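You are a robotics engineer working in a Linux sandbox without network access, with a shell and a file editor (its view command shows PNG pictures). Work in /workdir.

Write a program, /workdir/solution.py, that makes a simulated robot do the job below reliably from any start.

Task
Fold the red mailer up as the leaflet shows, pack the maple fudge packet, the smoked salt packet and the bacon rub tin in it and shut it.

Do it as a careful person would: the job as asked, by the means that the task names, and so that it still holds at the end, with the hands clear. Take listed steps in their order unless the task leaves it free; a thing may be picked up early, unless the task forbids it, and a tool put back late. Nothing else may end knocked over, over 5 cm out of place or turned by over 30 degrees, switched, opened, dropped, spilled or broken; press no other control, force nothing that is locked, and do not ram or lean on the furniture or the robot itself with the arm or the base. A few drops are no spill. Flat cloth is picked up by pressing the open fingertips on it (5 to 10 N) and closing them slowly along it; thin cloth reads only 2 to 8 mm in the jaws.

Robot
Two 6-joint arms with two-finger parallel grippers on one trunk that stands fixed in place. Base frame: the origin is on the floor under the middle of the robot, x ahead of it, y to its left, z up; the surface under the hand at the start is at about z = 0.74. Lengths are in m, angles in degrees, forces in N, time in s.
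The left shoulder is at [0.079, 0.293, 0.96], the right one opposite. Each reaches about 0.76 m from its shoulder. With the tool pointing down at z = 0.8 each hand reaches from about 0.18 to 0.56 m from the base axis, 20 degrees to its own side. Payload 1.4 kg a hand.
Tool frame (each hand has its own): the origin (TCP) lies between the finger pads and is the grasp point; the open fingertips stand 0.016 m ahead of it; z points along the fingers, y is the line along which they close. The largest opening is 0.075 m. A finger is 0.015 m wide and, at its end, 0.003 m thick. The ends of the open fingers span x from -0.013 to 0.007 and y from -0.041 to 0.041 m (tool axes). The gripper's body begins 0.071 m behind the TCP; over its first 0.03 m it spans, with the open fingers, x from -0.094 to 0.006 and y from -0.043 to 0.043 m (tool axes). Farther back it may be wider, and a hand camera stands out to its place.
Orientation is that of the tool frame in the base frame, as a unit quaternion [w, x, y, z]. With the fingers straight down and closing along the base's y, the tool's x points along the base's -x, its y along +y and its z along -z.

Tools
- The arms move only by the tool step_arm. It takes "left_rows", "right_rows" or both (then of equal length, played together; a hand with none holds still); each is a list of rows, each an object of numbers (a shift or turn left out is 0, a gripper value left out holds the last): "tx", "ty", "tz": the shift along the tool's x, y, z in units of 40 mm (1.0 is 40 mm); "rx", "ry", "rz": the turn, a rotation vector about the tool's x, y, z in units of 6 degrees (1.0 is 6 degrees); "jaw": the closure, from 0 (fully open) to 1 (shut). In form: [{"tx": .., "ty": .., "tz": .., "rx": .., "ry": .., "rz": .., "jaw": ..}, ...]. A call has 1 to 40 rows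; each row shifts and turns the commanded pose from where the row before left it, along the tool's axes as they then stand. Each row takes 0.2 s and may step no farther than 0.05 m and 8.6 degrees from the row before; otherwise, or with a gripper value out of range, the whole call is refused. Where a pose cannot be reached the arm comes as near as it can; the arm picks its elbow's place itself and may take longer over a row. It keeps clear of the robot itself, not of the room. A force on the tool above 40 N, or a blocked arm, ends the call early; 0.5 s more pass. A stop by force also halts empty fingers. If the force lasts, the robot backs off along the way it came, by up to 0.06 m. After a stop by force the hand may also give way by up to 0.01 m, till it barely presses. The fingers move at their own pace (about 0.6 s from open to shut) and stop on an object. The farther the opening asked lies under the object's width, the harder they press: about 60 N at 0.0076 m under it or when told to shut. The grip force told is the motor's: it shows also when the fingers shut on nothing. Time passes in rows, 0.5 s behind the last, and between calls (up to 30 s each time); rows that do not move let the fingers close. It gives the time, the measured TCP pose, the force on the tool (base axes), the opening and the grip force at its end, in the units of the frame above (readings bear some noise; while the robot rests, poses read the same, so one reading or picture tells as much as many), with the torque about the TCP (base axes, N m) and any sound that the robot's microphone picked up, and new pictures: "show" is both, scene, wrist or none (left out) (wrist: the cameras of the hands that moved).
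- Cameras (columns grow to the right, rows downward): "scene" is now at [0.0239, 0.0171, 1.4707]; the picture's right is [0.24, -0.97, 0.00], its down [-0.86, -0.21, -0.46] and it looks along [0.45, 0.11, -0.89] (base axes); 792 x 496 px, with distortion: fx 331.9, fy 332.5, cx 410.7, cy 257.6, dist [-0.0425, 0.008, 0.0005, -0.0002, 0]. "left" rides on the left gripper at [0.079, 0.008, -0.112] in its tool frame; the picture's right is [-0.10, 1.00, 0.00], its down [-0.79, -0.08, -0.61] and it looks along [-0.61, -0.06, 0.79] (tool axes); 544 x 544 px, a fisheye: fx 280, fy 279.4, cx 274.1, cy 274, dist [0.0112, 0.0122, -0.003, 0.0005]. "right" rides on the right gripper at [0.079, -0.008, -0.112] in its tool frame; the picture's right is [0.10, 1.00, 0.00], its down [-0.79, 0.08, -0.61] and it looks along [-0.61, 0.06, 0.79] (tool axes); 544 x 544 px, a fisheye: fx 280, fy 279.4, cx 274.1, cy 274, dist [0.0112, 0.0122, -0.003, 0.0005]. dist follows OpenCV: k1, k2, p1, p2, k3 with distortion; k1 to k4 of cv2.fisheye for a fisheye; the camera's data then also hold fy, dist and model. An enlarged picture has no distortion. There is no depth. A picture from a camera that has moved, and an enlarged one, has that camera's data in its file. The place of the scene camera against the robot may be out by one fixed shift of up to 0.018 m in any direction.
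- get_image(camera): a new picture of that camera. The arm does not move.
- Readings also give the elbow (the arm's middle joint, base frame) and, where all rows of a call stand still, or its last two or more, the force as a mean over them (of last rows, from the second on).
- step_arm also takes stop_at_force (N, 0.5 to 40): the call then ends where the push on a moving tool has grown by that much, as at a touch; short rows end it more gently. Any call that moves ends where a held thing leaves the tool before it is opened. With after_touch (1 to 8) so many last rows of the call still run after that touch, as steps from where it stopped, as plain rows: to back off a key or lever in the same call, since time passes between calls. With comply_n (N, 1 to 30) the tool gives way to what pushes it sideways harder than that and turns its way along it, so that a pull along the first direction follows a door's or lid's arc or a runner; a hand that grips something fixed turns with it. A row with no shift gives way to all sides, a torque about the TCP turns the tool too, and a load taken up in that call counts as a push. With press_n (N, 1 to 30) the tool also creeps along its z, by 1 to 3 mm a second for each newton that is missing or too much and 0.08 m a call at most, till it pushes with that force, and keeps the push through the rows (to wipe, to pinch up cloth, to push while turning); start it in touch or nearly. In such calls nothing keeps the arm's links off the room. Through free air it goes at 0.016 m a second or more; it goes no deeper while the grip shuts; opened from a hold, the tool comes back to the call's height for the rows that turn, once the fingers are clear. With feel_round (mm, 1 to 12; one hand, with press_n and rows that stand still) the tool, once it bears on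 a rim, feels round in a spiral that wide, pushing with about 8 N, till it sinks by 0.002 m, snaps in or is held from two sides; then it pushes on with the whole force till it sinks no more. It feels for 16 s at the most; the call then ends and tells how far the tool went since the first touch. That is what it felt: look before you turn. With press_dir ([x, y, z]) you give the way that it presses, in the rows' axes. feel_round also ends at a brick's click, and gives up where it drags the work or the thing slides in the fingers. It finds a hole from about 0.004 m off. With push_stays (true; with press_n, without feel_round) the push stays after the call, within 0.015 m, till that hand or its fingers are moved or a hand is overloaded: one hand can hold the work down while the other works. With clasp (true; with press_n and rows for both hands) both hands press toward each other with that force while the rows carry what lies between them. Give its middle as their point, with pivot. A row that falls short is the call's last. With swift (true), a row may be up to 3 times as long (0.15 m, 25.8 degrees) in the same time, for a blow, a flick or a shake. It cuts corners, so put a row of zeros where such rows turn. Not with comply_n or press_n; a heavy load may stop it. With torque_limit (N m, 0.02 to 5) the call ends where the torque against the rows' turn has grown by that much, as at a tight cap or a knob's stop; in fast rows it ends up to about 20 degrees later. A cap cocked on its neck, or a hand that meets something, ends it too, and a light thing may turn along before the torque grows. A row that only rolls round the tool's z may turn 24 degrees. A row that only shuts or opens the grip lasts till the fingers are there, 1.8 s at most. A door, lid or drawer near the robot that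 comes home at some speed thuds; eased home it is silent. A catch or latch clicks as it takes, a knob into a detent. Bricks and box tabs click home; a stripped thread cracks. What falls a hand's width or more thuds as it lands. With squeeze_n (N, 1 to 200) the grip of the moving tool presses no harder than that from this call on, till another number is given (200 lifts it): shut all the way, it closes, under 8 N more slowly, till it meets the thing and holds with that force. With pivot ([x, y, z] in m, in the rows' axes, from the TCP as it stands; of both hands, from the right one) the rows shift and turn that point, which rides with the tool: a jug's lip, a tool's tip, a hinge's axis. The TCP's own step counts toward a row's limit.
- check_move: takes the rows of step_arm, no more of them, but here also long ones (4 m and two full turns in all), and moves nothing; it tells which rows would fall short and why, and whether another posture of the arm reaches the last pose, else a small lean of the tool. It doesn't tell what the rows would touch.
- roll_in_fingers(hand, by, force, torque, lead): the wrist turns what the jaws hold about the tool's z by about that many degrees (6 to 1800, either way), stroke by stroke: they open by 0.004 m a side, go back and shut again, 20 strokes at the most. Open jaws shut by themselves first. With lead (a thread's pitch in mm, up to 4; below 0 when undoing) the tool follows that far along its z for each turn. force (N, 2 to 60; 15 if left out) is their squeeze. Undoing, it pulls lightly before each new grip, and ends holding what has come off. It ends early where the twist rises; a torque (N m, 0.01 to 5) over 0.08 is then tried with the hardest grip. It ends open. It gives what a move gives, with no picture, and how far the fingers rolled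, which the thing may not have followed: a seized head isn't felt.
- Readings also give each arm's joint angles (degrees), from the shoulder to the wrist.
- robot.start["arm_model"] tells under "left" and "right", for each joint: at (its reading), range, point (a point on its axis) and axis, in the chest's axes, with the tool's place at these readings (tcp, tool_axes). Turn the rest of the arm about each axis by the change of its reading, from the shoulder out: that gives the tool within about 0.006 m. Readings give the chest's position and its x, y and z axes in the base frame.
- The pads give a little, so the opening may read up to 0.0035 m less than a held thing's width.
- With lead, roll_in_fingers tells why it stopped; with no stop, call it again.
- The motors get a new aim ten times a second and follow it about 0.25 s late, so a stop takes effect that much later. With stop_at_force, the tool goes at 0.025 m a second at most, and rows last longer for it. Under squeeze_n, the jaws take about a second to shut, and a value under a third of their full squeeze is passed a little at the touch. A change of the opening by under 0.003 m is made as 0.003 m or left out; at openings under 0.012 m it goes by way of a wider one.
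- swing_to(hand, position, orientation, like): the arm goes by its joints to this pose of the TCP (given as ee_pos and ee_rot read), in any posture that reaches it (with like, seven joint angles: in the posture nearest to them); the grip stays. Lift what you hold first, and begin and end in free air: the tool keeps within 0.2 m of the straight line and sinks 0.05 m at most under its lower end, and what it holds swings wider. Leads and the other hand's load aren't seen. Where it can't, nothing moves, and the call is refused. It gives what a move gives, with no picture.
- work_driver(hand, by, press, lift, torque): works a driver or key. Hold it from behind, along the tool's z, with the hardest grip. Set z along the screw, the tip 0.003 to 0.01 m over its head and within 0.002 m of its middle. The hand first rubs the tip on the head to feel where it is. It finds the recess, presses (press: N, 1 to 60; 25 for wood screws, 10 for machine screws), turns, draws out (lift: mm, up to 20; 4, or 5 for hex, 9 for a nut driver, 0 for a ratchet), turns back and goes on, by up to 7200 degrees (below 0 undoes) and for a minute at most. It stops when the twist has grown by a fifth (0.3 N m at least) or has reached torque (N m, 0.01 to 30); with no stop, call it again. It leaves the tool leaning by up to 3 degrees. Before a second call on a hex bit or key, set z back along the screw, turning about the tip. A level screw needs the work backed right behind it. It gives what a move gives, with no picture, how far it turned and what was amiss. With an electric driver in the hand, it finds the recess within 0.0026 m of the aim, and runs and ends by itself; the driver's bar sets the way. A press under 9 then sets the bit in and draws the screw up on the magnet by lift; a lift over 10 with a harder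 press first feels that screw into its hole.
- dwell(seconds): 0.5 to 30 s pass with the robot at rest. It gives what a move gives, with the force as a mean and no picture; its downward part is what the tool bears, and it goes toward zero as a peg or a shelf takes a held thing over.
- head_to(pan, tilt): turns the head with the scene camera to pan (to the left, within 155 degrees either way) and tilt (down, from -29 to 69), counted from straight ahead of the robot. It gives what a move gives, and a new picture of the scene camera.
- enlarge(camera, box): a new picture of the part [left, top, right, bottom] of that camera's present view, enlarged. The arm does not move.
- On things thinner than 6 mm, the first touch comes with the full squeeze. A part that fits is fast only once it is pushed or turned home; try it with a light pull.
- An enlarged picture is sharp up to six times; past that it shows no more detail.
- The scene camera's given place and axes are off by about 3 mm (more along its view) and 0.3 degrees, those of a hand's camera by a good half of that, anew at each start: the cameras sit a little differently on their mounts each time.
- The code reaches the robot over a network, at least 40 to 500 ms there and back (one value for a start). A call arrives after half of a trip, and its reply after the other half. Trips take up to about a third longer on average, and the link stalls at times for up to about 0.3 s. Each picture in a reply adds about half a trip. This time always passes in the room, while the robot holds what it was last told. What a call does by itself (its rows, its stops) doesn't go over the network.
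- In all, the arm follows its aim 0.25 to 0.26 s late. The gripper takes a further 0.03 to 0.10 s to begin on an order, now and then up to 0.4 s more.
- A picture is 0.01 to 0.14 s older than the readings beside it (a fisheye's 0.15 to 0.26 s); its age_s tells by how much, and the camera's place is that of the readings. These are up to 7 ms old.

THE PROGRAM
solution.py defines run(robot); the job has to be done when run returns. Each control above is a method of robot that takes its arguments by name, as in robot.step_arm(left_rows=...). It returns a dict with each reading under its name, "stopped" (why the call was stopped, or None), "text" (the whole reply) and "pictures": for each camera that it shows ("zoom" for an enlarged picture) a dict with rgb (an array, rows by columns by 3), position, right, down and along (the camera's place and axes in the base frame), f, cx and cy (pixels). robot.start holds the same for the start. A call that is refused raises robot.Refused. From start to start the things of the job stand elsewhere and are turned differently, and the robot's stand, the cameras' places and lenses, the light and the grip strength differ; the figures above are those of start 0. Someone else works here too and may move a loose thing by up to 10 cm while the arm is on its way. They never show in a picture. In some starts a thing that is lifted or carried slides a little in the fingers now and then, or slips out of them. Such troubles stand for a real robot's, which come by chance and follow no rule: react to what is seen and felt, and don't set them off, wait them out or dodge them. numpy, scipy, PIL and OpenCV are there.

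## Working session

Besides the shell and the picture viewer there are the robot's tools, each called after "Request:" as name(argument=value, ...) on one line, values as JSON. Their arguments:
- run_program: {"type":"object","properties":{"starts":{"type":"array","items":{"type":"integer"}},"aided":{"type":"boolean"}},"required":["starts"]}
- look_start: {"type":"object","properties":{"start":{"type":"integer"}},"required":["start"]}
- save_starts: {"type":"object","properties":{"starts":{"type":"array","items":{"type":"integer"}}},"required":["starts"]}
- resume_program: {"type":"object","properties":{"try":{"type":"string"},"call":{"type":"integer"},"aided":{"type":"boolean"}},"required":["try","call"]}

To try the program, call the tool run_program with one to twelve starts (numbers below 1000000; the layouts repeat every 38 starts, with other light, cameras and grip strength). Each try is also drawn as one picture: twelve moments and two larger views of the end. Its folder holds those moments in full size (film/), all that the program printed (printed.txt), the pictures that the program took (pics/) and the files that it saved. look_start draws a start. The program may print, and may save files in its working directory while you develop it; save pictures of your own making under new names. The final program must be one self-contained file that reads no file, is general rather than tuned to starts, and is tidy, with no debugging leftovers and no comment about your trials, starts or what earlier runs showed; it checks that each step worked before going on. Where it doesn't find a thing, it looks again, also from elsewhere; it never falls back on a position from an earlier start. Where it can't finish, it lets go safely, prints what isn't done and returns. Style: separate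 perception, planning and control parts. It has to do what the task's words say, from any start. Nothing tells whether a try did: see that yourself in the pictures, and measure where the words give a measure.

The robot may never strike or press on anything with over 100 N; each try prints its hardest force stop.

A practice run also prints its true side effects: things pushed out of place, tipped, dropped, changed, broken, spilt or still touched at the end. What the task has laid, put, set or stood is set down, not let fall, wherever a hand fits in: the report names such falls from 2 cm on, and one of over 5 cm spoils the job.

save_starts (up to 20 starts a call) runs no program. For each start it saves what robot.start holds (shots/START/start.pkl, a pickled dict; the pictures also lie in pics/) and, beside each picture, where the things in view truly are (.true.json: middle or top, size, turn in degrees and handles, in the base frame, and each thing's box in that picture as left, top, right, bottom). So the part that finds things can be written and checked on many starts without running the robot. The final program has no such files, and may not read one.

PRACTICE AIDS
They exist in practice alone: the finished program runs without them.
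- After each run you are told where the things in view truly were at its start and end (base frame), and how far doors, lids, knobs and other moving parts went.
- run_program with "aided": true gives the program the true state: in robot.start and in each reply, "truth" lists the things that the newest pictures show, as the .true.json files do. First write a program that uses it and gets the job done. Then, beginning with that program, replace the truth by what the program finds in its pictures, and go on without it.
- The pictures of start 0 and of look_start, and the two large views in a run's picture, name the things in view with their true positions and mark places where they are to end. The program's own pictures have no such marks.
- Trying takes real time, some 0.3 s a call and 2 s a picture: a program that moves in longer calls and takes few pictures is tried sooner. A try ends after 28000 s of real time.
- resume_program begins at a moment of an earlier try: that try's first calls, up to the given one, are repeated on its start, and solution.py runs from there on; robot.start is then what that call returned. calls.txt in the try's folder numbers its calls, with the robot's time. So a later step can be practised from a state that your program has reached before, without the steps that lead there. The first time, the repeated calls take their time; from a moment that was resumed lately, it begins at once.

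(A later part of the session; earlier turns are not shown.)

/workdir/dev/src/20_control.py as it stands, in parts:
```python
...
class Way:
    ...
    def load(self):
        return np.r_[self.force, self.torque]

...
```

```bash
cd /workdir/dev; cat src/30_vision.py; cat v4.py vd.py
```

```text
# ==========================================================================================
# Perception: pictures, and the fit of the mailer's model to them
# ==========================================================================================

RED = 0.23


class Picture:
    """One picture with its lens, and the camera's place as the robot gives it."""

    def __init__(self, camera, data):
        self.camera, self.data = camera, data
        self.given = Pose(world_point(data["position"]), np.stack([data["right"], data["down"], data["along"]], 1))
        self.pose = self.given
        self.focal = vec(data["f"], data.get("fy", data["f"]))
        self.centre = vec(data["cx"], data["cy"])
        self.rgb = cv2.GaussianBlur(data["rgb"].astype(np.float32), (0, 0), 0.8)
        self.size = vec(*self.rgb.shape[1::-1])
        total = self.rgb.sum(2)
        self.redness = (self.rgb[..., 0] - self.rgb[..., 1]) / (total + 15)
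        self.shade = np.log(total + 15)

    def project(self, points):
        local = (points - self.pose.p) @ self.pose.R
        radius, depth = np.hypot(local[..., 0], local[..., 1]) + 1e-9, local[..., 2]
        k = self.data.get("dist", np.zeros(4))
        if self.data.get("model") == "fisheye":
            angle = np.arctan2(radius, depth)
            scale = angle * np.polyval([k[3], k[2], k[1], k[0], 1], angle ** 2) / radius
        else:
            depth = np.maximum(depth, 1.0)
            scale = np.polyval([k[1], k[0], 1], np.minimum(radius / depth, 2) ** 2) / depth
        return local[..., :2] * scale[..., None] * self.focal + self.centre

    def contains(self, pixels, margin=3):
        inside = ((pixels > margin) & (pixels < self.size - 1 - margin)).all(-1)
        if self.data.get("model") == "fisheye":
            inside &= np.linalg.norm(pixels - self.centre, axis=-1) < 1.07 * self.focal[0]
        return inside

    @staticmethod
    def sample(image, pixels):
        pixels = pixels.astype(np.float32)
        return cv2.remap(image, pixels[..., 0], pixels[..., 1], cv2.INTER_LINEAR, borderMode=cv2.BORDER_REPLICATE)


def inside_outline(points, outline):
    """Which of the points lie inside the polygon, going by x and y."""
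    a, b = outline, np.roll(outline, -1, 0)
    x, y = points[:, None, 0], points[:, None, 1]
    crossing = a[:, 0] + (y - a[:, 1]) * (b[:, 0] - a[:, 0]) / (b[:, 1] - a[:, 1] + 1e-9)
    return (((a[:, 1] > y) != (b[:, 1] > y)) & (x < crossing)).sum(1) % 2 == 1


def first_hits(eye, targets, places):
    """How far the eye sees toward each target till it meets a panel, and that panel's normal."""
    rays = (targets - eye) / np.linalg.norm(targets - eye, axis=1)[:, None]
    distance, normal = np.full(len(rays), np.inf), np.zeros_like(rays)
    for name, place in places.items():
        outline = PANELS[name].outline
        origin, local = place.inverse()(eye), rays @ place.R
        reach = (CARD / 2 - origin[2]) / (local[:, 2] + 1e-12)
        points = origin + local * reach[:, None]
        near = (points[:, :2] > outline[:, :2].min(0)) & (points[:, :2] < outline[:, :2].max(0))
        hit = np.flatnonzero(near.all(1) & (reach > 0) & (reach < distance))
        hit = hit[inside_outline(points[hit], outline)]
        distance[hit], normal[hit] = reach[hit], place.R[:, 2]
    return distance, normal


def hidden_by(spheres, eye, points):
    """Which of the points the eye cannot see for the spheres or for the robot's stand."""
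    centres, radii = spheres
    distance = np.linalg.norm(points - eye, axis=1)
    along = (points - eye) / distance[:, None] @ (centres - eye).T
    off = np.sum((centres - eye) ** 2, 1) - along ** 2
    around_eye = np.linalg.norm(centres - eye, axis=1) < radii + 20
    (edge, top), (x, _, z) = Arm.STAND_CORNER, (points - eye).T
    under_stand = (eye[2] > top) & ((edge + 8 - eye[0]) * z < (top - eye[2]) * x)
    return ((off < radii ** 2) & (along > 0) & (along < distance[:, None]) & ~around_eye).any(1) | under_stand


def outline_samples(outline, spacing=4.0):
    """Points along a panel's sides, the outward normals there, and which of them show the flutes' ends."""
    points, normals = [], []
    for a, b in zip(outline, np.roll(outline, -1, 0)):
        count = int(norm(b - a) / spacing) - 1
        if count > 0:
            points += list(np.linspace(a, b, count + 2)[1:-1])
            normals += [unit(cross(b - a, Z))] * count
    points, normals = np.array(points), np.array(normals)
    joined = np.any([inside_outline(points + 0.7 * normals, panel.outline) for panel in PANELS.values()], 0)
    return points, normals, ~joined & (np.abs(normals[:, 1]) > 0.7)


EDGE_SAMPLES = {name: outline_samples(panel.outline) for name, panel in PANELS.items()}


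class Edges:
    """The points on the panels' edges that a picture should show.

    Each is either on the border of the red, or on a stripe of cut flutes that lies before red,
    or on a mere step in the shade between two red faces.
    """

    def __init__(self, picture, places, spheres, names=PANELS):
        eye = picture.pose.p
        points = np.vstack([places[name](EDGE_SAMPLES[name][0]) for name in names])
        outward = np.vstack([EDGE_SAMPLES[name][1] @ places[name].R.T for name in names])
        fluted = np.concatenate([EDGE_SAMPLES[name][2] for name in names])
        counts = [len(EDGE_SAMPLES[name][0]) for name in names]
        normal = np.repeat([places[name].R[:, 2] for name in names], counts, 0)
        panel = np.repeat(list(names), counts)

        distance = np.linalg.norm(points - eye, axis=1)
        rays = (points - eye) / distance[:, None]
        away = cross(rays, cross(outward, normal))
        facing = np.linalg.norm(away, axis=1)
        away *= (np.sign(np.sum(away * outward, 1)) / (facing + 1e-9))[:, None]
        rim = normal * np.sign(np.sum(normal * away, 1))[:, None] * CARD / 2
        edge_on, backed = np.abs(np.sum(normal * rays, 1)) < 0.07, np.ones(len(points), bool)
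        backed[edge_on] = np.isfinite(first_hits(eye, (points - rim - 2.5 * away)[edge_on], places)[0])
        away[~backed], rim[~backed] = -away[~backed], -rim[~backed]
        backed[edge_on] = np.isfinite(first_hits(eye, (points - rim - 2.5 * away)[edge_on], places)[0])
        behind, behind_normal = first_hits(eye, points + rim + 2.5 * away, places)
        on_red = np.isfinite(behind)
        fluted &= np.sum(outward * rays, 1) < -0.35
        same_face = (np.abs(np.sum(behind_normal * normal, 1)) > 0.8) & (behind < distance + 14)
        seen = (first_hits(eye, points, places)[0] > distance - 5) | edge_on
        seen &= (behind > distance - 12) & ~same_face & (facing > 0.3) & backed
        points = points + rim * (~on_red * np.where(fluted, -1, 1))[:, None]
        seen &= picture.contains(picture.project(points), 6) & ~hidden_by(spheres, eye, points)

        self.points, self.panel = points[seen], panel[seen]
        self.border, self.stripe = ~on_red[seen], (on_red & fluted)[seen]
        self.distinct = self.border | self.stripe
        self.pixels = picture.project(self.points)
        slopes = np.stack([picture.project(self.points + 0.05 * axis) - self.pixels for axis in (X, Y, Z)], 2) / 0.05
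        along = np.einsum("nij,nj->ni", slopes, cross(outward, normal)[seen])
        across = along[:, ::-1] * [1, -1] / (np.linalg.norm(along, axis=1)[:, None] + 1e-12)
        self.across = across * np.sign(np.einsum("ni,nij,nj->n", across, slopes, away[seen]))[:, None]
        self.gradient = np.einsum("ni,nij->nj", self.across, slopes)
        self.scale = np.linalg.norm(self.gradient, axis=1)
        crowded = np.zeros(len(self.points), bool)
        for name in set(panel[edge_on]):
            crowded |= np.abs(places[name].inverse()(self.points)[:, 2] - CARD / 2) < 4
        self.noise = np.hypot(0.5, np.select([crowded, self.border, self.stripe], [1.8, 0.4, 0.6], 1.2) * self.scale)

    def responses(self, picture, offsets):
        """How well an edge of the expected kind shows at these offsets across each point's edge."""
        pixels = self.pixels[:, None] + offsets[:, None] * self.across[:, None]

        def on_both_sides(image, gap):
            step = (gap * self.across)[:, None]
            return picture.sample(image, pixels - step), picture.sample(image, pixels + step)

        gap = np.where(self.stripe, 2 + CARD / 2 * self.scale, 3)[:, None]
        inner, outer = on_both_sides(picture.redness, gap)
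        border = np.subtract(*on_both_sides(picture.redness, 1)) * (outer <= RED) / 0.15
        stripe = (np.minimum(inner, outer) - picture.sample(picture.redness, pixels)) * (outer > RED) / 0.18
        step = np.abs(np.subtract(*on_both_sides(picture.shade, 1))) * (outer > RED) / 0.15
        response = np.select([self.border[:, None], self.stripe[:, None]], [border, stripe], step)
        return response * (inner > RED) * picture.contains(pixels)

    def find(self, picture, reach):
        """For each point the offset of the best edge within its reach, and whether there is one."""
        offsets = np.arange(-int(reach.max()) - 1, int(reach.max()) + 1.1, 0.5)
        response = self.responses(picture, offsets)
        peak = np.zeros_like(response, bool)
        peak[:, 1:-1] = (response[:, 1:-1] >= response[:, :-2]) & (response[:, 1:-1] > response[:, 2:])
        nearness = np.exp(-0.5 * (offsets / reach[:, None]) ** 2) * (np.abs(offsets) <= reach[:, None])
        score = np.sqrt(np.clip(response, 0, 2)) * nearness * (peak & (response > 0.35))
        rows, best = np.arange(len(score)), np.clip(score.argmax(1), 1, len(offsets) - 2)
        before, at, after = (response[rows, best + i] for i in (-1, 0, 1))
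        fraction = np.clip(0.5 * (before - after) / np.minimum(before - 2 * at + after, -1e-6), -1, 1)
        return offsets[best] + 0.5 * fraction, score.max(1) > 0

    def support(self, picture, leeway=3.5):
        """The evidence for these edges: those found within some millimetres count for, the others against."""
        if not len(self.points):
            return 0.0
        reach = 1 + leeway * self.scale
        offsets, found = self.find(picture, reach)
        return float(np.sum((found * (1.7 - 0.7 * (offsets / reach) ** 2) - 0.7) * np.where(self.distinct, 1, 0.3)))


class Tracker:
    """One estimate of the mailer's place and creases and of the errors of cameras and arms.

    The state holds, in millimetres and radians: the mailer's x, y and yaw; its crease angles;
    the scene camera's error; for each arm the offsets of its joints, of its stand and of its
    camera; and the play in the joints of the arm that took the newest picture. While the back
    wall is only slightly bent, the mailer may be tipped: it then rests on its lid.
    """

    PLACE, SCENE, PLAY = slice(0, 3), slice(19, 25), slice(61, 67)
    CREASE = {name: 3 + i for i, name in enumerate(CREASES)}
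    JOINTS = {"left": slice(25, 31), "right": slice(43, 49)}
    STAND = {"left": slice(31, 37), "right": slice(49, 55)}
    MOUNT = {"left": slice(37, 43), "right": slice(55, 61)}
    PLAY_SPREAD = np.radians(0.12)
    STAND_PIVOT = vec(400, 0, 0)
    ENOUGH = 0.55

    def __init__(self, arms):
        self.arms = arms
        arm = np.r_[[np.radians(1.8)] * 6, [1.5] * 3, [0.004] * 3, [1.2] * 3, [0.003] * 3]
        spread = np.r_[100, 100, 1, [0.01] * len(CREASES), [9] * 3, [0.006] * 3, arm, arm, [self.PLAY_SPREAD] * 6]
        self.state, self.cover, self.tipped = np.zeros(len(spread)), np.diag(spread ** 2), False

    @property
    def place(self):
        x, y, yaw = self.state[self.PLACE]
        return Pose.flat(x, y, np.degrees(yaw))

    @property
    def angles(self):
        return {name: float(np.degrees(self.state[i])) for name, i in self.CREASE.items()}

    def spread(self, crease):
        return float(np.degrees(np.sqrt(self.cover[self.CREASE[crease], self.CREASE[crease]])))

    def panel_places(self, angles=None, place=None):
        motions, place = fold(angles or self.angles), place or self.place
        if self.tipped:
            place = place @ motions["back wall"].inverse()
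        return {name: place @ motion for name, motion in motions.items()}

    def steady(self, creases):
        """The panels that stay in their places when these creases bend."""
        if self.tipped and "back wall" in creases:
            return [name for name in PANELS if hangs_on(name, ["back wall"])]
        return [name for name in PANELS if not hangs_on(name, creases)]

    def snapshot(self):
        return self.state.copy(), self.cover.copy(), self.tipped

    def restore(self, snapshot):
        self.state, self.cover, self.tipped = snapshot[0].copy(), snapshot[1].copy(), snapshot[2]

    def spheres(self):
        centres, radii = zip(*(arm.spheres() for arm in self.arms.values()))
        return np.vstack(centres), np.concatenate(radii)

    def _forget(self, index, value, spread):
        self.cover[index, :] = self.cover[:, index] = 0
        self.state[index], self.cover[index, index] = value, spread ** 2

    def expect_place(self, place, shift, swing):
        for i, (value, spread) in enumerate(zip((*place.p[:2], np.radians(place.yaw)),
                                                (shift, shift, np.radians(swing)))):
            self._forget(i, value, spread)

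    def expect_angle(self, crease, angle, spread):
        self._forget(self.CREASE[crease], np.radians(angle), np.radians(spread))

    def loosen(self, shift=2.0, swing=1.0, bend=1.0):
        """Allow for small motions since the last picture."""
        self.cover[:19, :19] += np.diag(np.r_[shift, shift, np.radians(swing), [np.radians(bend)] * 16] ** 2)

    def place_camera(self, picture):
        """Set the picture's camera, and the arms, to where the estimate has them."""
        for hand, arm in self.arms.items():
            arm.joint_offsets = self.state[self.JOINTS[hand]].copy()
            arm.stand = Pose(self.STAND_PIVOT).nudged(self.state[self.STAND[hand]]) @ Pose(-self.STAND_PIVOT)
        if picture.camera == "scene":
            picture.pose = picture.given.nudged(self.state[self.SCENE])
        else:
            arm = self.arms[picture.camera]
            mount = arm.reading.inverse() @ picture.given @ Pose().nudged(self.state[self.MOUNT[arm.name]])
            picture.pose = arm.forward(arm.q + self.state[self.PLAY])[0] @ mount

    def _jacobian(self, picture, edges, places):
        """How each edge point's offset in the picture changes with the state."""
        g, points = edges.gradient, edges.points
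        H = np.zeros((len(points), len(self.state)))

        def about(pivot):
            return cross(points - pivot, g)

        H[:, :2], H[:, 2] = g[:, :2], about(self.place.p)[:, 2]
        carried = {name: edges.panel == name for name in PANELS}
        for name in CREASES[::-1]:
            panel, place = PANELS[name], places[name]
            moved = carried[name] - float(self.tipped and name == "back wall")
            H[:, self.CREASE[name]] = about(place(panel.hinge)) @ (place.R @ panel.axis) * moved
            carried[panel.parent] = carried[panel.parent] | carried[name]
        if picture.camera == "scene":
            H[:, self.SCENE] = -np.c_[g, about(picture.pose.p)]
            return H
        hand, arm = picture.camera, self.arms[picture.camera]
        _, pivots, axes = arm.chain.links(arm.q + arm.joint_offsets)
        H[:, self.JOINTS[hand]] = H[:, self.PLAY] = -np.stack([about(p) @ a for p, a in zip(pivots, axes)], 1)
        H[:, self.STAND[hand]] = -np.c_[g, about(self.STAND_PIVOT)]
        H[:, self.MOUNT[hand]] = -np.c_[g @ picture.pose.R, about(picture.pose.p) @ picture.pose.R]
        return H

    def scan(self, picture, crease, span, spread):
        """Try a crease's angles over a span; take the one that the picture supports, if any does."""
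        angles, spheres = self.angles, self.spheres()
        self.place_camera(picture)
        tries = steps(*span, 4)
        support = [Edges(picture, self.panel_places({**angles, crease: angle}), spheres).support(picture)
                   for angle in tries]
        doubt = 2.5 * np.log1p(((tries - angles[crease]) / spread) ** 2)
        self.expect_angle(crease, tries[np.argmax(support - doubt)], 4)

    def fit(self, picture, names=PANELS):
        """Fit the estimate to some panels in a picture, unless that shows too few of their edges."""
        for index in range(self.PLAY.start, self.PLAY.stop):
            self._forget(index, 0.0, self.PLAY_SPREAD)
        prior, information = self.state.copy(), np.linalg.inv(self.cover)
        spheres, share = self.spheres(), 0.0
        for trust in (2.5, 1.6, 1.0, 0.5, 0.25, 0.1, 0.0):
            self.place_camera(picture)
            places = self.panel_places()
            edges = Edges(picture, places, spheres, names)
            if edges.distinct.sum() < 30:
                share = 0.0
                break
            H, noise = self._jacobian(picture, edges, places), edges.noise
            reach = np.clip(trust * np.sqrt(np.sum(H @ self.cover * H, 1)) + 2.5 * noise, 2, 50)
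            offsets, found = edges.find(picture, reach)
            step = np.zeros(len(prior))
            for width in (1.0, 0.7, 0.5, 0.35, 0.3):
                misfit = (offsets - H @ step) / np.maximum(width * reach, noise)
                weight = found / (1 + misfit ** 2) ** 2 / (3 * noise) ** 2
                posterior = information + (H.T * weight) @ H
                step = np.linalg.solve(posterior, H.T @ (weight * offsets) + information @ (prior - self.state))
            self.state = self.state + step
            share = float(np.mean((found & (np.abs(offsets - H @ step) < 2 * noise))[edges.distinct]))
        if share > self.ENOUGH:
            self.cover = np.linalg.inv(posterior)
        else:
            self.state = prior
        self.state[self.PLAY] = 0
        self.place_camera(picture)
        self.share = share  #dev
        return share > self.ENOUGH

    def measure(self, picture, creases):
        """Fit the mailer's place, and the angles of these creases however far they are off."""
        before, fits = self.snapshot(), []
        may_rock = "back wall" in creases and self.angles["back wall"] < 60 and self.angles["front wall"] > 60
        for tipped in (False, True) if may_rock else (self.tipped,):
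            self.restore(before)
            self.tipped = tipped
            if self.fit(picture, self.steady(creases)):
                for crease in creases:
                    self.scan(picture, crease, (0 if crease == "back wall" else -44 if "ear" in crease else -20, 132), 8)
                if creases:
                    self.fit(picture)
                fits.append((Edges(picture, self.panel_places(), self.spheres()).support(picture), self.snapshot()))
        self.restore(max(fits, key=lambda fit: fit[0])[1] if fits else before)
        self.place_camera(picture)
        self.fits = [round(fit[0]) for fit in fits]  #dev
        return bool(fits)


exec(open('/workdir/dev/vd.py').read())
import sys
ims=[]
for a in sys.argv[1:]:
    f,*cs=a.split(':');tr,p,T=load(f'/workdir/runs/{f}.pkl');cs=[n for c in cs for n in CREASES if ''.join(w[0] for w in n.split())==c]
    if cs:
        tr.loosen(4,2);r=tr.measure(p,cs);print(f,r,tr.fits,tr.tipped,round(tr.share,2),{k:(round(tr.angles[k]),round(T.get(k,-99))) for k in cs})
    im=overlay(tr,p) if cs else p.data['rgb'][...,::-1].copy();im=cv2.resize(im,(792,496)) if im.shape[0]!=544 else np.hstack([cv2.resize(im,(496,496)),np.zeros((496,296,3),np.uint8)])
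    cv2.putText(im,f,(5,20),0,.6,(0,255,255),2);ims.append(im)
save(ims)
exec(open('/workdir/dev/base.py').read())
def load(f):
    o=pickle.load(open(f,'rb'));n=int(f.split('_start')[1].split('/')[0])%38
    st=pickle.load(open(f'/workdir/shots/{n}/start.pkl','rb'));arms={h:Arm(h,st) for h in HANDS}
    for h,a in arms.items():
        for k,v in o['state']['arms'][h].items(): setattr(a,k,Pose(*v) if isinstance(v,tuple) else v)
    tr=Tracker(arms);tr.state,tr.cover=o['state']['state'].copy(),o['state']['cover'].copy()
    tr.tipped=o['state'].get('tipped',False)
    if o['data']['rgb'].ndim<3: o['data']['rgb']=cv2.imdecode(o['data']['rgb'],1)
    p=Picture(o['camera'],o['data']);tr.place_camera(p)
    return tr,p,{k:t['now'] for k,t in o['truth'].items() if k in PANELS and 'now' in t}
```

```bash
cd /workdir/dev; ls ../runs/056_start434/p0[3-4]*; python v4.py 056_start421/p006:fw 056_start434/p040:fw 056_start434/p041:fw 056_start434/p043:fw 056_start433/p086:fw 056_start433/p136:bw:fw
```

```text
../runs/056_start434/p035.pkl
../runs/056_start434/p036.pkl
../runs/056_start434/p037.pkl
../runs/056_start434/p038.pkl
../runs/056_start434/p040.pkl
../runs/056_start434/p041.pkl
../runs/056_start434/p043.pkl
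../runs/056_start434/p044.pkl
../runs/056_start434/p045.pkl
056_start421/p006 True [253] False 0.94 {'front wall': (74, 0)}
056_start434/p040 False [] False 0.03 {'front wall': (-2, 0)}
056_start434/p041 False [] False 0.42 {'front wall': (-2, 0)}
056_start434/p043 False [] False 0.22 {'front wall': (-2, 0)}
056_start433/p086 False [] False 0.12 {'front wall': (62, 54)}
056_start433/p136 True [469] True 0.92 {'back wall': (14, 16), 'front wall': (88, 85)}
```

View /workdir/view/a.png

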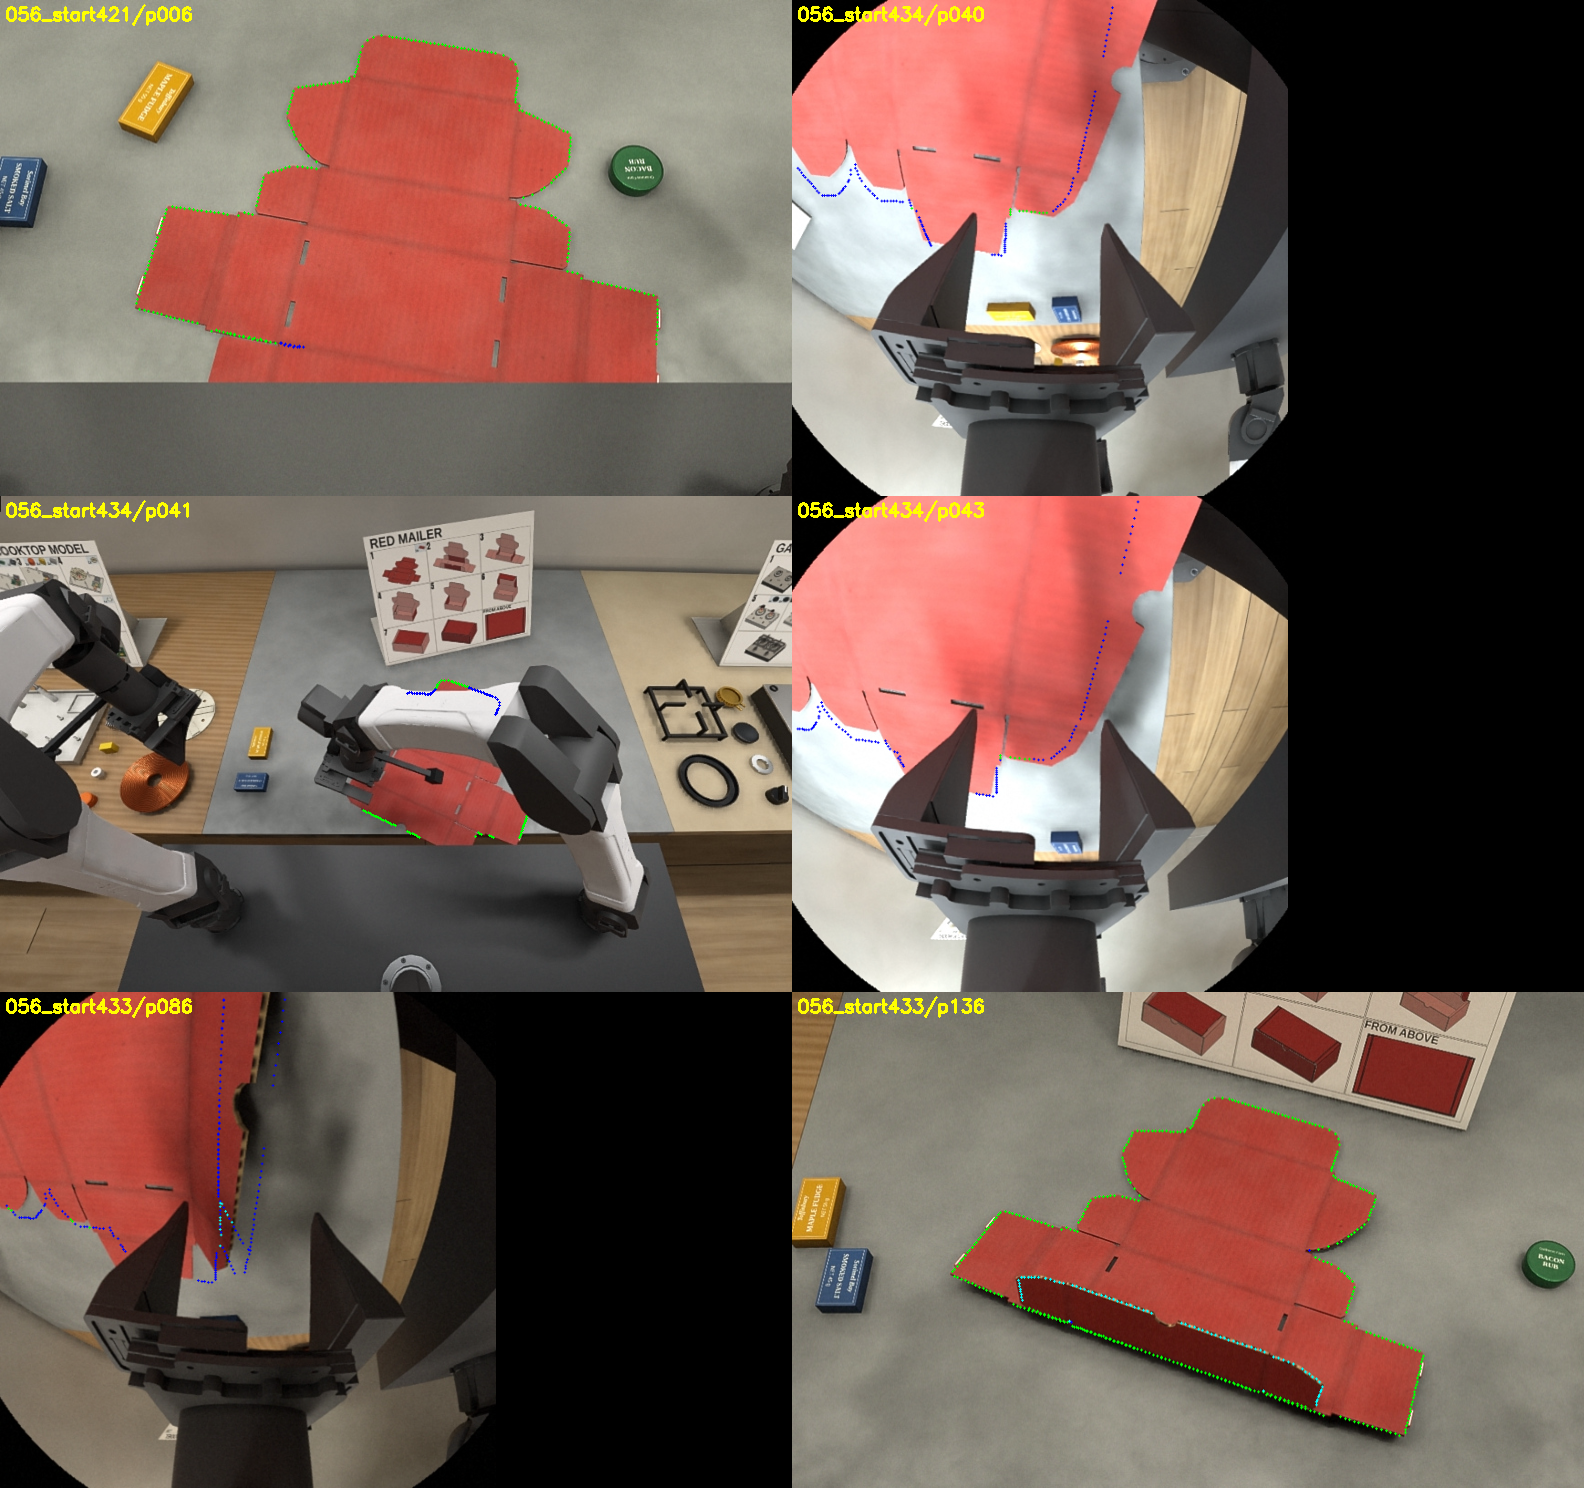

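```bash
cd /workdir/runs; grep -h 'lifted' 05[36]_*/log.txt | grep -v 'start433' | cut -c1-80 | sed 's/.*lifted: //' | head -40 | paste -sd'|' | cut -c1-1500; v(){ grep -v 'journey' 056_start$1/log.txt | sed -n "/=== $2/,\$p" | cut -c1-140 | head -${3:-60}; }; echo 305; v 305 ears_r 50; echo 349; v 349 ears_r 40
```

```text
bw=80 l=6 rlw=21 rerr[ 3. -5. -6.]|bw=76 l=6 rlw=22 rerr[ 3. -3. -6.]|bw=76 l=6 rlw=26 rerr[ 4. -1. -6.]|bw=80 l=6 lbe=-3 rlw=16|bw=77 l=6 rlw=21 rerr[ 3. -4. -6.]|bw=78 l=6 rlw=22 rerr[ 2. -2. -6.]|bw=81 l=6 rlw=22 rerr[  5.  -8. -12.]|bw=80 l=6 rlw=22 rerr[ 3. -3. -4.]|bw=77 l=6 rlw=21 rerr[ 4. -3. -8.]|bw=77 l=6 rlw=20 rerr[ 3. -2. -6.]|bw=78 l=6 rlw=26 rerr[ 3. -3. -9.]|bw=80 l=6 rlw=22 rerr[ 3. -6. -7.]|bw=80 l=6 rlw=20 rerr[ 3. -6. -8.]|bw=77 l=6 rlw=27 rerr[  4.  -4. -11.]|bw=80 l=6 rlw=21 rerr[ 3. -3. -5.]|bw=79 l=6 rlw=21 rerr[ 5. -2. -8.]|bw=14 rlw=19 rerr[  3. -12.  -8.]|rlw=22 rerr[  2. -12.  -6.]| rerr[  1. -12.  -5.]| rerr[  1. -12.  -5.]| rerr[  0. -10.  -6.]| rerr[  0. -13.  -5.]| rerr[  1. -12.  -4.]
305
=== ears_r call 234
[235 554s]   measured bw~76 l~5 rlw~6 | 
[235 554s] straighten the lid
[241 568s]   lid pinched: l=0 rerr[ 1. -1. -7.]
[243 570s]   lid bent: fw=91 bw=92 l=-16 rlw=3
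[248 584s]   measured bw~87 l~-5 rlw~6 | fw=89 bw=87 l=-3 rlw=6
[248 584s] fold the right side
[249 584s]   measured row~-0 riw~0 | 
[256 600s]   wedged: row=6 rwt=3
[258 605s]   outer up: row=89 rwt=6 riw=5 rerr[-8. -3.  2.]
[260 609s]   half rolled: rwt=93 riw=14 rerr[  3. -12.  -8.]
[262 612s]   rolled: rfe=89 rbe=89 rwt=97 riw=65 rerr[-12.  -4.   6.]
[264 616s]   pinched 8.6: rwt=71 riw=109 rerr[-3. -7.  2.]
[267 620s]   stroked 8.6 z11:  rerr[  1. -13.  -3.]
   STOPPED 268 fold_side>squeeze_wall>move>move stopped in row 1 (right hand): the force on the tool passed its limit  [-0.8, 2.4, 2.9] [-1.
While trying to fold the right side: stopped in row 1 (right hand): the force on the tool passed its limit at 40 N (the readings are from af
[273 636s] fold the right side
   fit 274 scene 0.4 fold_side
[276 636s]   measured lfe~91(TRUE 82) row~50 riw~60 | fw=85 bw=82 lfe=82 rwt=51 riw=64 at[374.  19. -86.   0.]
[277 636s]   measured fw~86 lfe~91(TRUE 82) | 
[286 653s] carried -1 -50 2 to [400.   0.   0.] -90
[287 653s]   measured lfe~91(TRUE 82) | fw=89 at[398.   7. -88.   0.]
[293 665s]   half rolled: bw=92 rbe=142 row=73 rerr[  7. -10.  -4.]
[295 669s]   rolled: row=79 rwt=13 riw=101 rerr[-15.  -7.  39.]
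[297 672s]   pinched 54.8: row=82 rwt=-0 riw=113 rerr[-15.  -8.  33.]
While trying to fold the right side: the wall is not rolled round the ears
[301 689s] fold the right side
[302 689s]   measured lfe~91(TRUE 82) row~46 rwt~53(TRUE 21) riw~4(TRUE 67) | fw=81 bw=86 rbe=93 row=51 rwt=21 riw=67 rlw=9
[303 689s]   measured fw~82 lfe~91(TRUE 82) rwt~54(TRUE 21) riw~3(TRUE 67) | 
[317 717s]   half rolled: fw=88 row=17 rwt=60 riw=97 at[394.   8. -87.   0.] rerr[ 23. -14. -17.]
While trying to fold the right side: the card does not give way as it should
[321 728s] fold the right side
[322 728s]   measured lfe~91(TRUE 80) row~29 rwt~47(TRUE 26) riw~48(TRUE 68) | fw=82 rwt=26 riw=68
[323 728s]   measured fw~83 lfe~91(TRUE 80) rwt~47(TRUE 26) riw~48(TRUE 68) | 
[337 754s]   half rolled: fw=87 bw=92 rbe=136 row=71 rwt=38 riw=80 rerr[  7. -13.  -4.]
   STOPPED 338 fold_side>roll_side>move>move stopped in row 11 (right hand): the force on the tool passed its limit [-0.4, 2.6, 3.8] [-1.5, 
While trying to fold the right side: stopped in row 11 (right hand): the force on the tool passed its limit at 40 N (the readings are from a
[343 770s] fold the right side
[344 770s]   measured lfe~91(TRUE 80) row~35 rwt~47(TRUE 26) riw~48(TRUE 69) | fw=82 bw=86 rbe=93 row=40 rwt=26 riw=69 at[390.  12. -86.   0
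[345 770s]   measured fw~83 lfe~90(TRUE 80) rwt~47(TRUE 26) riw~48(TRUE 69) | 
[359 796s]   half rolled: fw=88 bw=92 rbe=150 row=70 riw=94 rerr[  8. -15.  -4.]
[361 800s]   rolled: row=74 rwt=1 riw=114 at[398.  21. -81.   0.] rerr[-18.  11.  37.]
[363 803s]   pinched 60.4:  rerr[-18.   9.  30.]
While trying to fold the right side: the wall is not rolled round the ears
[367 815s] fold the right side
[368 815s]   measured lfe~90(TRUE 80) row~35 rwt~41(TRUE 17) riw~46(TRUE 68) | fw=82 bw=86 rbe=93 row=39 rwt=17 riw=68 at[394.  22. -81.   0
[369 815s]   measured fw~83 lfe~90(TRUE 80) rwt~39(TRUE 17) riw~48(TRUE 68) | 
[378 831s] carried -1 -50 2 to [400.   0.   0.] -90
[379 831s]   measured lfe~90(TRUE 80) | fw=88 at[400.   8. -89.   0.]
[385 844s]   half rolled: rbe=102 row=66 riw=101 rerr[ 10. -14.  -9.]
349
=== ears_r call 211
[212 577s]   measured bw~75 l~6 rlw~8 | 
[212 577s] straighten the lid
[218 594s]   lid pinched: rlw=3
[220 597s]   lid bent: bw=92 l=-15 at[395.  -9. -98.   0.]
[225 612s]   measured bw~87 l~-6 rlw~7 | bw=86 l=-3 rlw=8
[225 612s] fold the right side
[226 612s]   measured row~-1 riw~-0 | 
[233 630s]   wedged: row=5 at[394.  -3. -99.   0.]
[235 637s]   outer up: row=86 rwt=5 riw=4
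[237 642s]   half rolled: rwt=89 riw=15 rerr[ 4. -6. -7.]
   STOPPED 238 fold_side>roll_side>move>move stopped in row 12 (right hand): the held thing left the tool; the comm [-0.7, 0.8, 3.1] [0.6, 0
[241 651s]   rolled: rfe=89 rbe=89 row=89 riw=75 rerr[-10.   3.   5.]
[243 654s]   pinched 8.7: rwt=71 riw=109
[246 661s]   stroked 8.7 z12: 
   STOPPED 247 fold_side>squeeze_wall>move>move stopped in row 2 (right hand): the force on the tool passed its limit  [-1.4, 0.5, 2.3] [-1.
While trying to fold the right side: stopped in row 2 (right hand): the force on the tool passed its limit at 40 N (the readings are from af
[252 679s] fold the right side
[253 679s]   measured lfe~97(TRUE 85) row~51 riw~61 | fw=84 bw=82 lfe=85 row=51 rwt=52 riw=63 at[384.   6. -98.   0.]
[254 679s]   measured fw~84 lfe~97(TRUE 85) | 
[263 699s] carried -1 -50 2 to [400.  -0.   0.] -90
[264 699s]   measured lfe~97(TRUE 85) | fw=90 at[390.  -7. -92.   1.]
[270 714s]   half rolled: bw=92 rbe=144 row=74 rerr[ 12. -11.  -4.]
[272 718s]   rolled: row=80 rwt=12 riw=101 at[394.  -2. -91.   0.] rerr[-17.  -0.  41.]
[274 721s]   pinched 51.0: rwt=-2 riw=115 rlw=11 rerr[-18.  -3.  33.]
While trying to fold the right side: the wall is not rolled round the ears
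[278 740s] fold the right side
[279 740s]   measured lfe~96(TRUE 85) row~48 rwt~52(TRUE 23) riw~41(TRUE 68) | fw=80 bw=87 rbe=95 row=51 rwt=23 riw=68 at[390.   0. -90.   0
[280 740s]   measured fw~80 lfe~96(TRUE 85) rwt~52(TRUE 23) riw~41(TRUE 68) | 
[294 772s]   half rolled: fw=88 bw=92 rbe=130 row=81 rwt=35 riw=80 rerr[ 10. -13.  -7.]
[296 777s]   rolled: rbe=127 row=86 rwt=-17 riw=130 rerr[-16.  -9.  36.]
[298 780s]   pinched 47.6: rbe=122 rwt=-9 riw=124 rerr[-15. -12.  29.]
While trying to fold the right side: the wall is not rolled round the ears
[302 799s] fold the right side
[303 799s]   measured lfe~96(TRUE 85) row~46 rwt~53(TRUE 12) riw~4(TRUE 75) | fw=83 bw=88 rbe=95 row=51 rwt=12 riw=75 at[386.   1. -90.   0.
[304 799s]   measured fw~83 lfe~96(TRUE 85) rwt~54(TRUE 12) riw~3(TRUE 75) | 
[318 832s]   half rolled: fw=88 rfe=86 rbe=86 row=18 rwt=43 riw=104 rerr[ 36. -14. -19.]
While trying to fold the right side: the card does not give way as it should
[322 844s] fold the right side
[323 844s]   measured lfe~96(TRUE 85) row~31 rwt~43(TRUE 12) riw~47(TRUE 75) | fw=82 bw=84 row=35 rwt=12 riw=75 at[381.   2. -90.   0.]
```

```bash
cd /workdir/runs; for d in 056_*; do s=${d#*start}; echo "# $s V$((s/38%2))"; sed -n '/=== ears_r/,/=== side_l/p' $d/log.txt | grep 'rolled:\|pinched [0-9]\|stroked\|pressed\|STOPPED\|While\|TEXT\|fold the' | grep -v 'half' | sed 's/^\[[0-9]* [0-9]*s\] *//; s/fold_side>//; s/>move//g; s/stopped in row.*limit.*/FORCE/; s/stopped in row.*left the tool.*/lost/; s/.err\[/[/; s/at\[[^]]*\]//; s/TEXT [0-9]* //; s/While trying.*side: /!/; s/  */ /g; s/\. / /g; s/fold the /@/' | cut -c1-60 | head -19 | paste -sd'|' ; done
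```

```text
# 305 V0
@right side|rolled: rfe=89 rbe=89 rwt=97 riw=65 [-12 -4 6.]|pinched 8.6: rwt=71 riw=109 [-3 -7 2.]|stroked 8.6 z11: [ 1 -13 -3.]| STOPPED 268 squeeze_wall FORCE|!FORCE|@right side|rolled: row=79 rwt=13 riw=101 [-15 -7 39.]|pinched 54.8: row=82 rwt=-0 riw=113 [-15 -8 33.]|!the wall is not rolled round the ears|@right side|!the card does not give way as it should|@right side| STOPPED 338 roll_side FORCE|!FORCE|@right side|rolled: row=74 rwt=1 riw=114 [-18 11 37.]|pinched 60.4: [-18 9 30.]|!the wall is not rolled round the ears
# 309 V0
@right side|rolled: rfe=89 rbe=89 rwt=97 riw=64 [-11 -5 4.]|pinched 8.7: rwt=71 riw=110 [-1 -9 -1.]| heard: click, click|stroked 9.2 z0: rwt=84 riw=96 [ 2 -16 -14.]|pressed 0 0: rwt=91 riw=89 [ 3 -9 -9.]|@left side|rolled: lfe=89 low=89 lwt=98 liw=63 [10 1 9.]|pinched 8.7: lwt=70 liw=110|stroked 8.7 z15: |pressed 0 -2: |pressed -24 -2: |pressed 24 -2: |@left side|pinched 8.7: lwt=76 [6 3 3.]|stroked 8.7 z17: | heard: click, click|pressed 0 0: lwt=90 liw=90 
# 310 V0
@right side| STOPPED 219 roll_side lost|rolled: rfe=89 rbe=89 riw=76 [-11 -3 5.]|pinched 8.6: fw=90 row=90 rwt=71 riw=109 [-3 -9 -0.]| heard: click, click|stroked 9.5 z4: fw=86 rwt=82 riw=98 [ -0 -12 -10.]|pressed 0 0: fw=90 rwt=90 riw=90|@left side|rolled: lfe=89 lbe=89 liw=65 [14 -4 3.]|pinched 8.6: lwt=70 liw=110 [ 3 -7 -2.]| heard: click, click|stroked 9.2 z2: fw=87 bw=89 lwt=84 liw=96 [ -1 -12 -13.]|pressed 0 0: fw=89 lwt=91 liw=90
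# 349 V1
@right side| STOPPED 238 roll_side lost|rolled: rfe=89 rbe=89 row=89 riw=75 [-10 3 5.]|pinched 8.7: rwt=71 riw=109|stroked 8.7 z12: | STOPPED 247 squeeze_wall FORCE|!FORCE|@right side|rolled: row=80 rwt=12 riw=101 [-17 -0 41.]|pinched 51.0: rwt=-2 riw=115 rlw=11 [-18 -3 33.]|!the wall is not rolled round the ears|@right side|rolled: rbe=127 row=86 rwt=-17 riw=130 [-16 -9 36.]|pinched 47.6: rbe=122 rwt=-9 riw=124 [-15 -12 29.]|!the wall is not rolled round the ears|@right side|!the card does not give way as it should|@right side|rolled: row=84 rwt=-12 riw=124 [-16 -12 38.]
# 350 V1
@right side|rolled: rfe=89 rbe=89 rwt=97 riw=64 [-12 -3 5.]|pinched 8.6: rwt=70 riw=110 [-1 -6 -0.]|stroked 8.6 z7: [ 1 -16 -7.]| heard: click, click| STOPPED 243 squeeze_wall FORCE|!FORCE|@left side|rolled: fw=88 lwt=96 liw=65 [11 -7 5.]|pinched 8.6: low=90 lwt=70 liw=110 [ 1 -10 -2.]|stroked 8.6 z7: [ -0 -20 -7.]| STOPPED 284 squeeze_wall FORCE|!FORCE|@left side|!the mailer is not to be seen|@left side|pinched 8.6: [-0 -8 -4.] rerr[3 0 6.]|stroked 8.6 z7: [ -2 -16 -7.] rerr[3 0 6.]| STOPPED 310 squeeze_wall FORCE
# 352 V1
@right side|rolled: rwt=93 riw=70 [-12 -3 3.]|pinched 8.6: rwt=70 riw=110 [-3 -7 -4.]| heard: click, click|stroked 9.2 z0: rwt=83 riw=97 [ 0 -8 -13.]|pressed 0 0: bw=88 row=90 rwt=90 riw=91|@left side|rolled: lfe=89 liw=63 [12 -2 6.]|pinched 8.6: lwt=74 liw=106 [ 3 -6 -0.]| heard: click, click|stroked 9.2 z1: lwt=84 liw=97 [ -1 -12 -12.]|pressed 0 0: lwt=91 liw=90
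# 392 V0
@right side|rolled: rfe=89 rbe=89 rwt=97 riw=65 [-14 -5 3.]|pinched 8.5: rwt=70 riw=110 [-3 -8 -7.]|stroked 8.5 z8: [ 1 -12 -6.]|pressed 0 -2: fw=89|pressed -24 -2: |pressed 24 -2: |@right side|pinched 8.5: |stroked 8.5 z13: | STOPPED 279 squeeze_wall FORCE|!FORCE|@right side|!the mailer is not to be seen|@right side|!the mailer is not to be seen|@right side|!the mailer is not to be seen|@right side
# 393 V0
@right side|rolled: rfe=89 row=89 riw=68 [-16 2 6.]|pinched 8.7: fw=89 rwt=79 riw=101 [-6 -3 1.]| heard: click, click|stroked 8.7 z13: | STOPPED 325 squeeze_wall FORCE|!FORCE|@left side|rolled: liw=65 [14 -2 5.]|pinched 8.7: low=90 lwt=76 liw=104 [ 4 -7 -2.]|stroked 8.7 z12: | heard: click, click| STOPPED 364 squeeze_wall FORCE|!FORCE
# 394 V0
@right side|rolled: rfe=89 rbe=89 rwt=94 riw=69 [-11 -2 7.]|pinched 8.5: rwt=72 riw=108| heard: click, click|stroked 9.2 z2: bw=87 rwt=86 riw=94 [ 1 -14 -13.]|pressed 0 0: rwt=91 riw=90|@left side|rolled: lfe=89 lbe=89 low=89 lwt=98 liw=63 [11 1 8.]| heard: click, click|pinched 8.8: lwt=80 liw=100 [ 2 -5 3.]|stroked 9.4 z2: lwt=86 liw=94 [ -1 -8 -13.]|pressed 0 0: lwt=90 liw=89
# 421 V1

# 433 V1

# 434 V1
```

```bash
cd /workdir/runs; sed -n '/=== side_r/,/=== side_l/p' 056_start309/log.txt | grep -v journey | cut -c1-120 | tail -22; sed -n '/fold the right side/,$p' 056_start392/log.txt | grep -v journey | cut -c1-120 | sed -n '7,18p'; cd ../dev; cat > w1.py <<'E'
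import pickle,sys,glob
for f in sorted(glob.glob(f'/workdir/runs/{sys.argv[1]}/p*.pkl')):
    n=int(f[-7:-4])
    if int(sys.argv[2])<=n<=int(sys.argv[3]):
        o=pickle.load(open(f,'rb'));print(n,o['camera'],o['where'][-28:],{''.join(w[0] for w in k.split()):t['now'] for k,t in o['truth'].items() if 'now' in t and any(k.startswith(a) for a in sys.argv[4].split(',')) and k in o['fresh']})
E
python w1.py 056_start309 290 325 'left wall,left inner,left outer'
```

```text
[250 632s] fold the left side
[251 632s]   measured low~0 liw~-4 | 
[252 632s]   measured fw~89 | 
[261 653s] carried 1 50 2 to [400.  -0.   0.] -90
[262 653s]   measured  | at[402.   7. -88.   0.]
[269 667s]   wedged: low=4 at[400.   3. -87.   3.]
[271 674s]   outer up: low=90 lwt=5 liw=4 lerr[ 7. -2.  2.]
[273 678s]   half rolled: low=86 lwt=94 liw=13 lerr[-4. -6. -7.]
[275 682s]   rolled: lfe=89 low=89 lwt=98 liw=63 lerr[10.  1.  9.]
[277 685s]   pinched 8.7: lwt=70 liw=110
[280 691s]   stroked 8.7 z15: 
[285 701s]   measured low~90 lwt~91(TRUE 70) liw~97(TRUE 106) | liw=106
[293 721s]   pressed 0 -2: 
[297 728s]   pressed -24 -2: 
[301 736s]   pressed 24 -2: 
[304 745s] fold the left side
[305 745s]   measured low~90 lwt~90(TRUE 70) liw~96 | 
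[311 759s]   pinched 8.7: lwt=76 at[400.  -5. -88.   0.] lerr[6. 3. 3.]
[315 765s]   stroked 8.7 z17: 
   TEXT 316 heard: click, click
[323 782s]   pressed 0 0: lwt=90 liw=90 at[399.  -1. -87.   0.]
=== side_l call 326
[245 616s]   pinched 8.5: rwt=70 riw=110 rerr[-3. -8. -7.]
[248 621s]   stroked 8.5 z8:  rerr[  1. -12.  -6.]
[253 631s]   measured row~90 riw~99(TRUE 109) | 
[260 650s]   pressed 0 -2: fw=89
[263 657s]   pressed -24 -2: 
[266 665s]   pressed 24 -2: 
[269 672s] fold the right side
[270 672s]   measured row~89 rwt~87(TRUE 70) riw~96 | 
[275 687s]   pinched 8.5: 
[278 692s]   stroked 8.5 z13: 
   STOPPED 279 fold_side>squeeze_wall>move>move stopped in row 1 (right hand): the force on the tool passed its limit  [
While trying to fold the right side: stopped in row 1 (right hand): the force on the tool passed its limit at 40 N (the 
290 left fold_side>seat_tabs>come_to {'low': 89.7, 'lwt': 69.8, 'liw': 106.2}
292 scene fold_side>seat_tabs>note {'low': 89.6, 'lwt': 70.8, 'liw': 105.2}
293 scene fold_side>seat_tabs>note {'low': 89.6, 'lwt': 70.8, 'liw': 105.2}
296 scene fold_side>seat_tabs>note {'low': 89.6, 'lwt': 70.8, 'liw': 105.0}
297 scene fold_side>seat_tabs>note {'low': 89.6, 'lwt': 70.9, 'liw': 105.0}
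300 scene fold_side>seat_tabs>note {'low': 89.6, 'lwt': 70.2, 'liw': 105.6}
301 scene fold_side>seat_tabs>note {'low': 89.6, 'lwt': 70.2, 'liw': 105.6}
305 scene fold_side {'low': 89.6, 'lwt': 69.9}
307 left fold_side>come_to {'low': 89.6, 'lwt': 69.9, 'liw': 105.8}
310 scene fold_side>squeeze_wall>note {'low': 89.8, 'lwt': 76.1, 'liw': 104.1}
311 scene fold_side>squeeze_wall>note {'low': 89.8, 'lwt': 76.1, 'liw': 104.1}
314 scene fold_side>squeeze_wall>note {'low': 89.8, 'lwt': 76.4, 'liw': 103.9}
315 scene fold_side>squeeze_wall>note {'low': 89.8, 'lwt': 76.4, 'liw': 103.9}
320 left fold_side>seat_tabs>come_to {'low': 89.5, 'lwt': 89.6, 'liw': 89.7}
322 scene fold_side>seat_tabs>note {'low': 90.4, 'lwt': 90.1, 'liw': 89.7}
323 scene fold_side>seat_tabs>note {'low': 90.4, 'lwt': 90.2, 'liw': 89.7}
```

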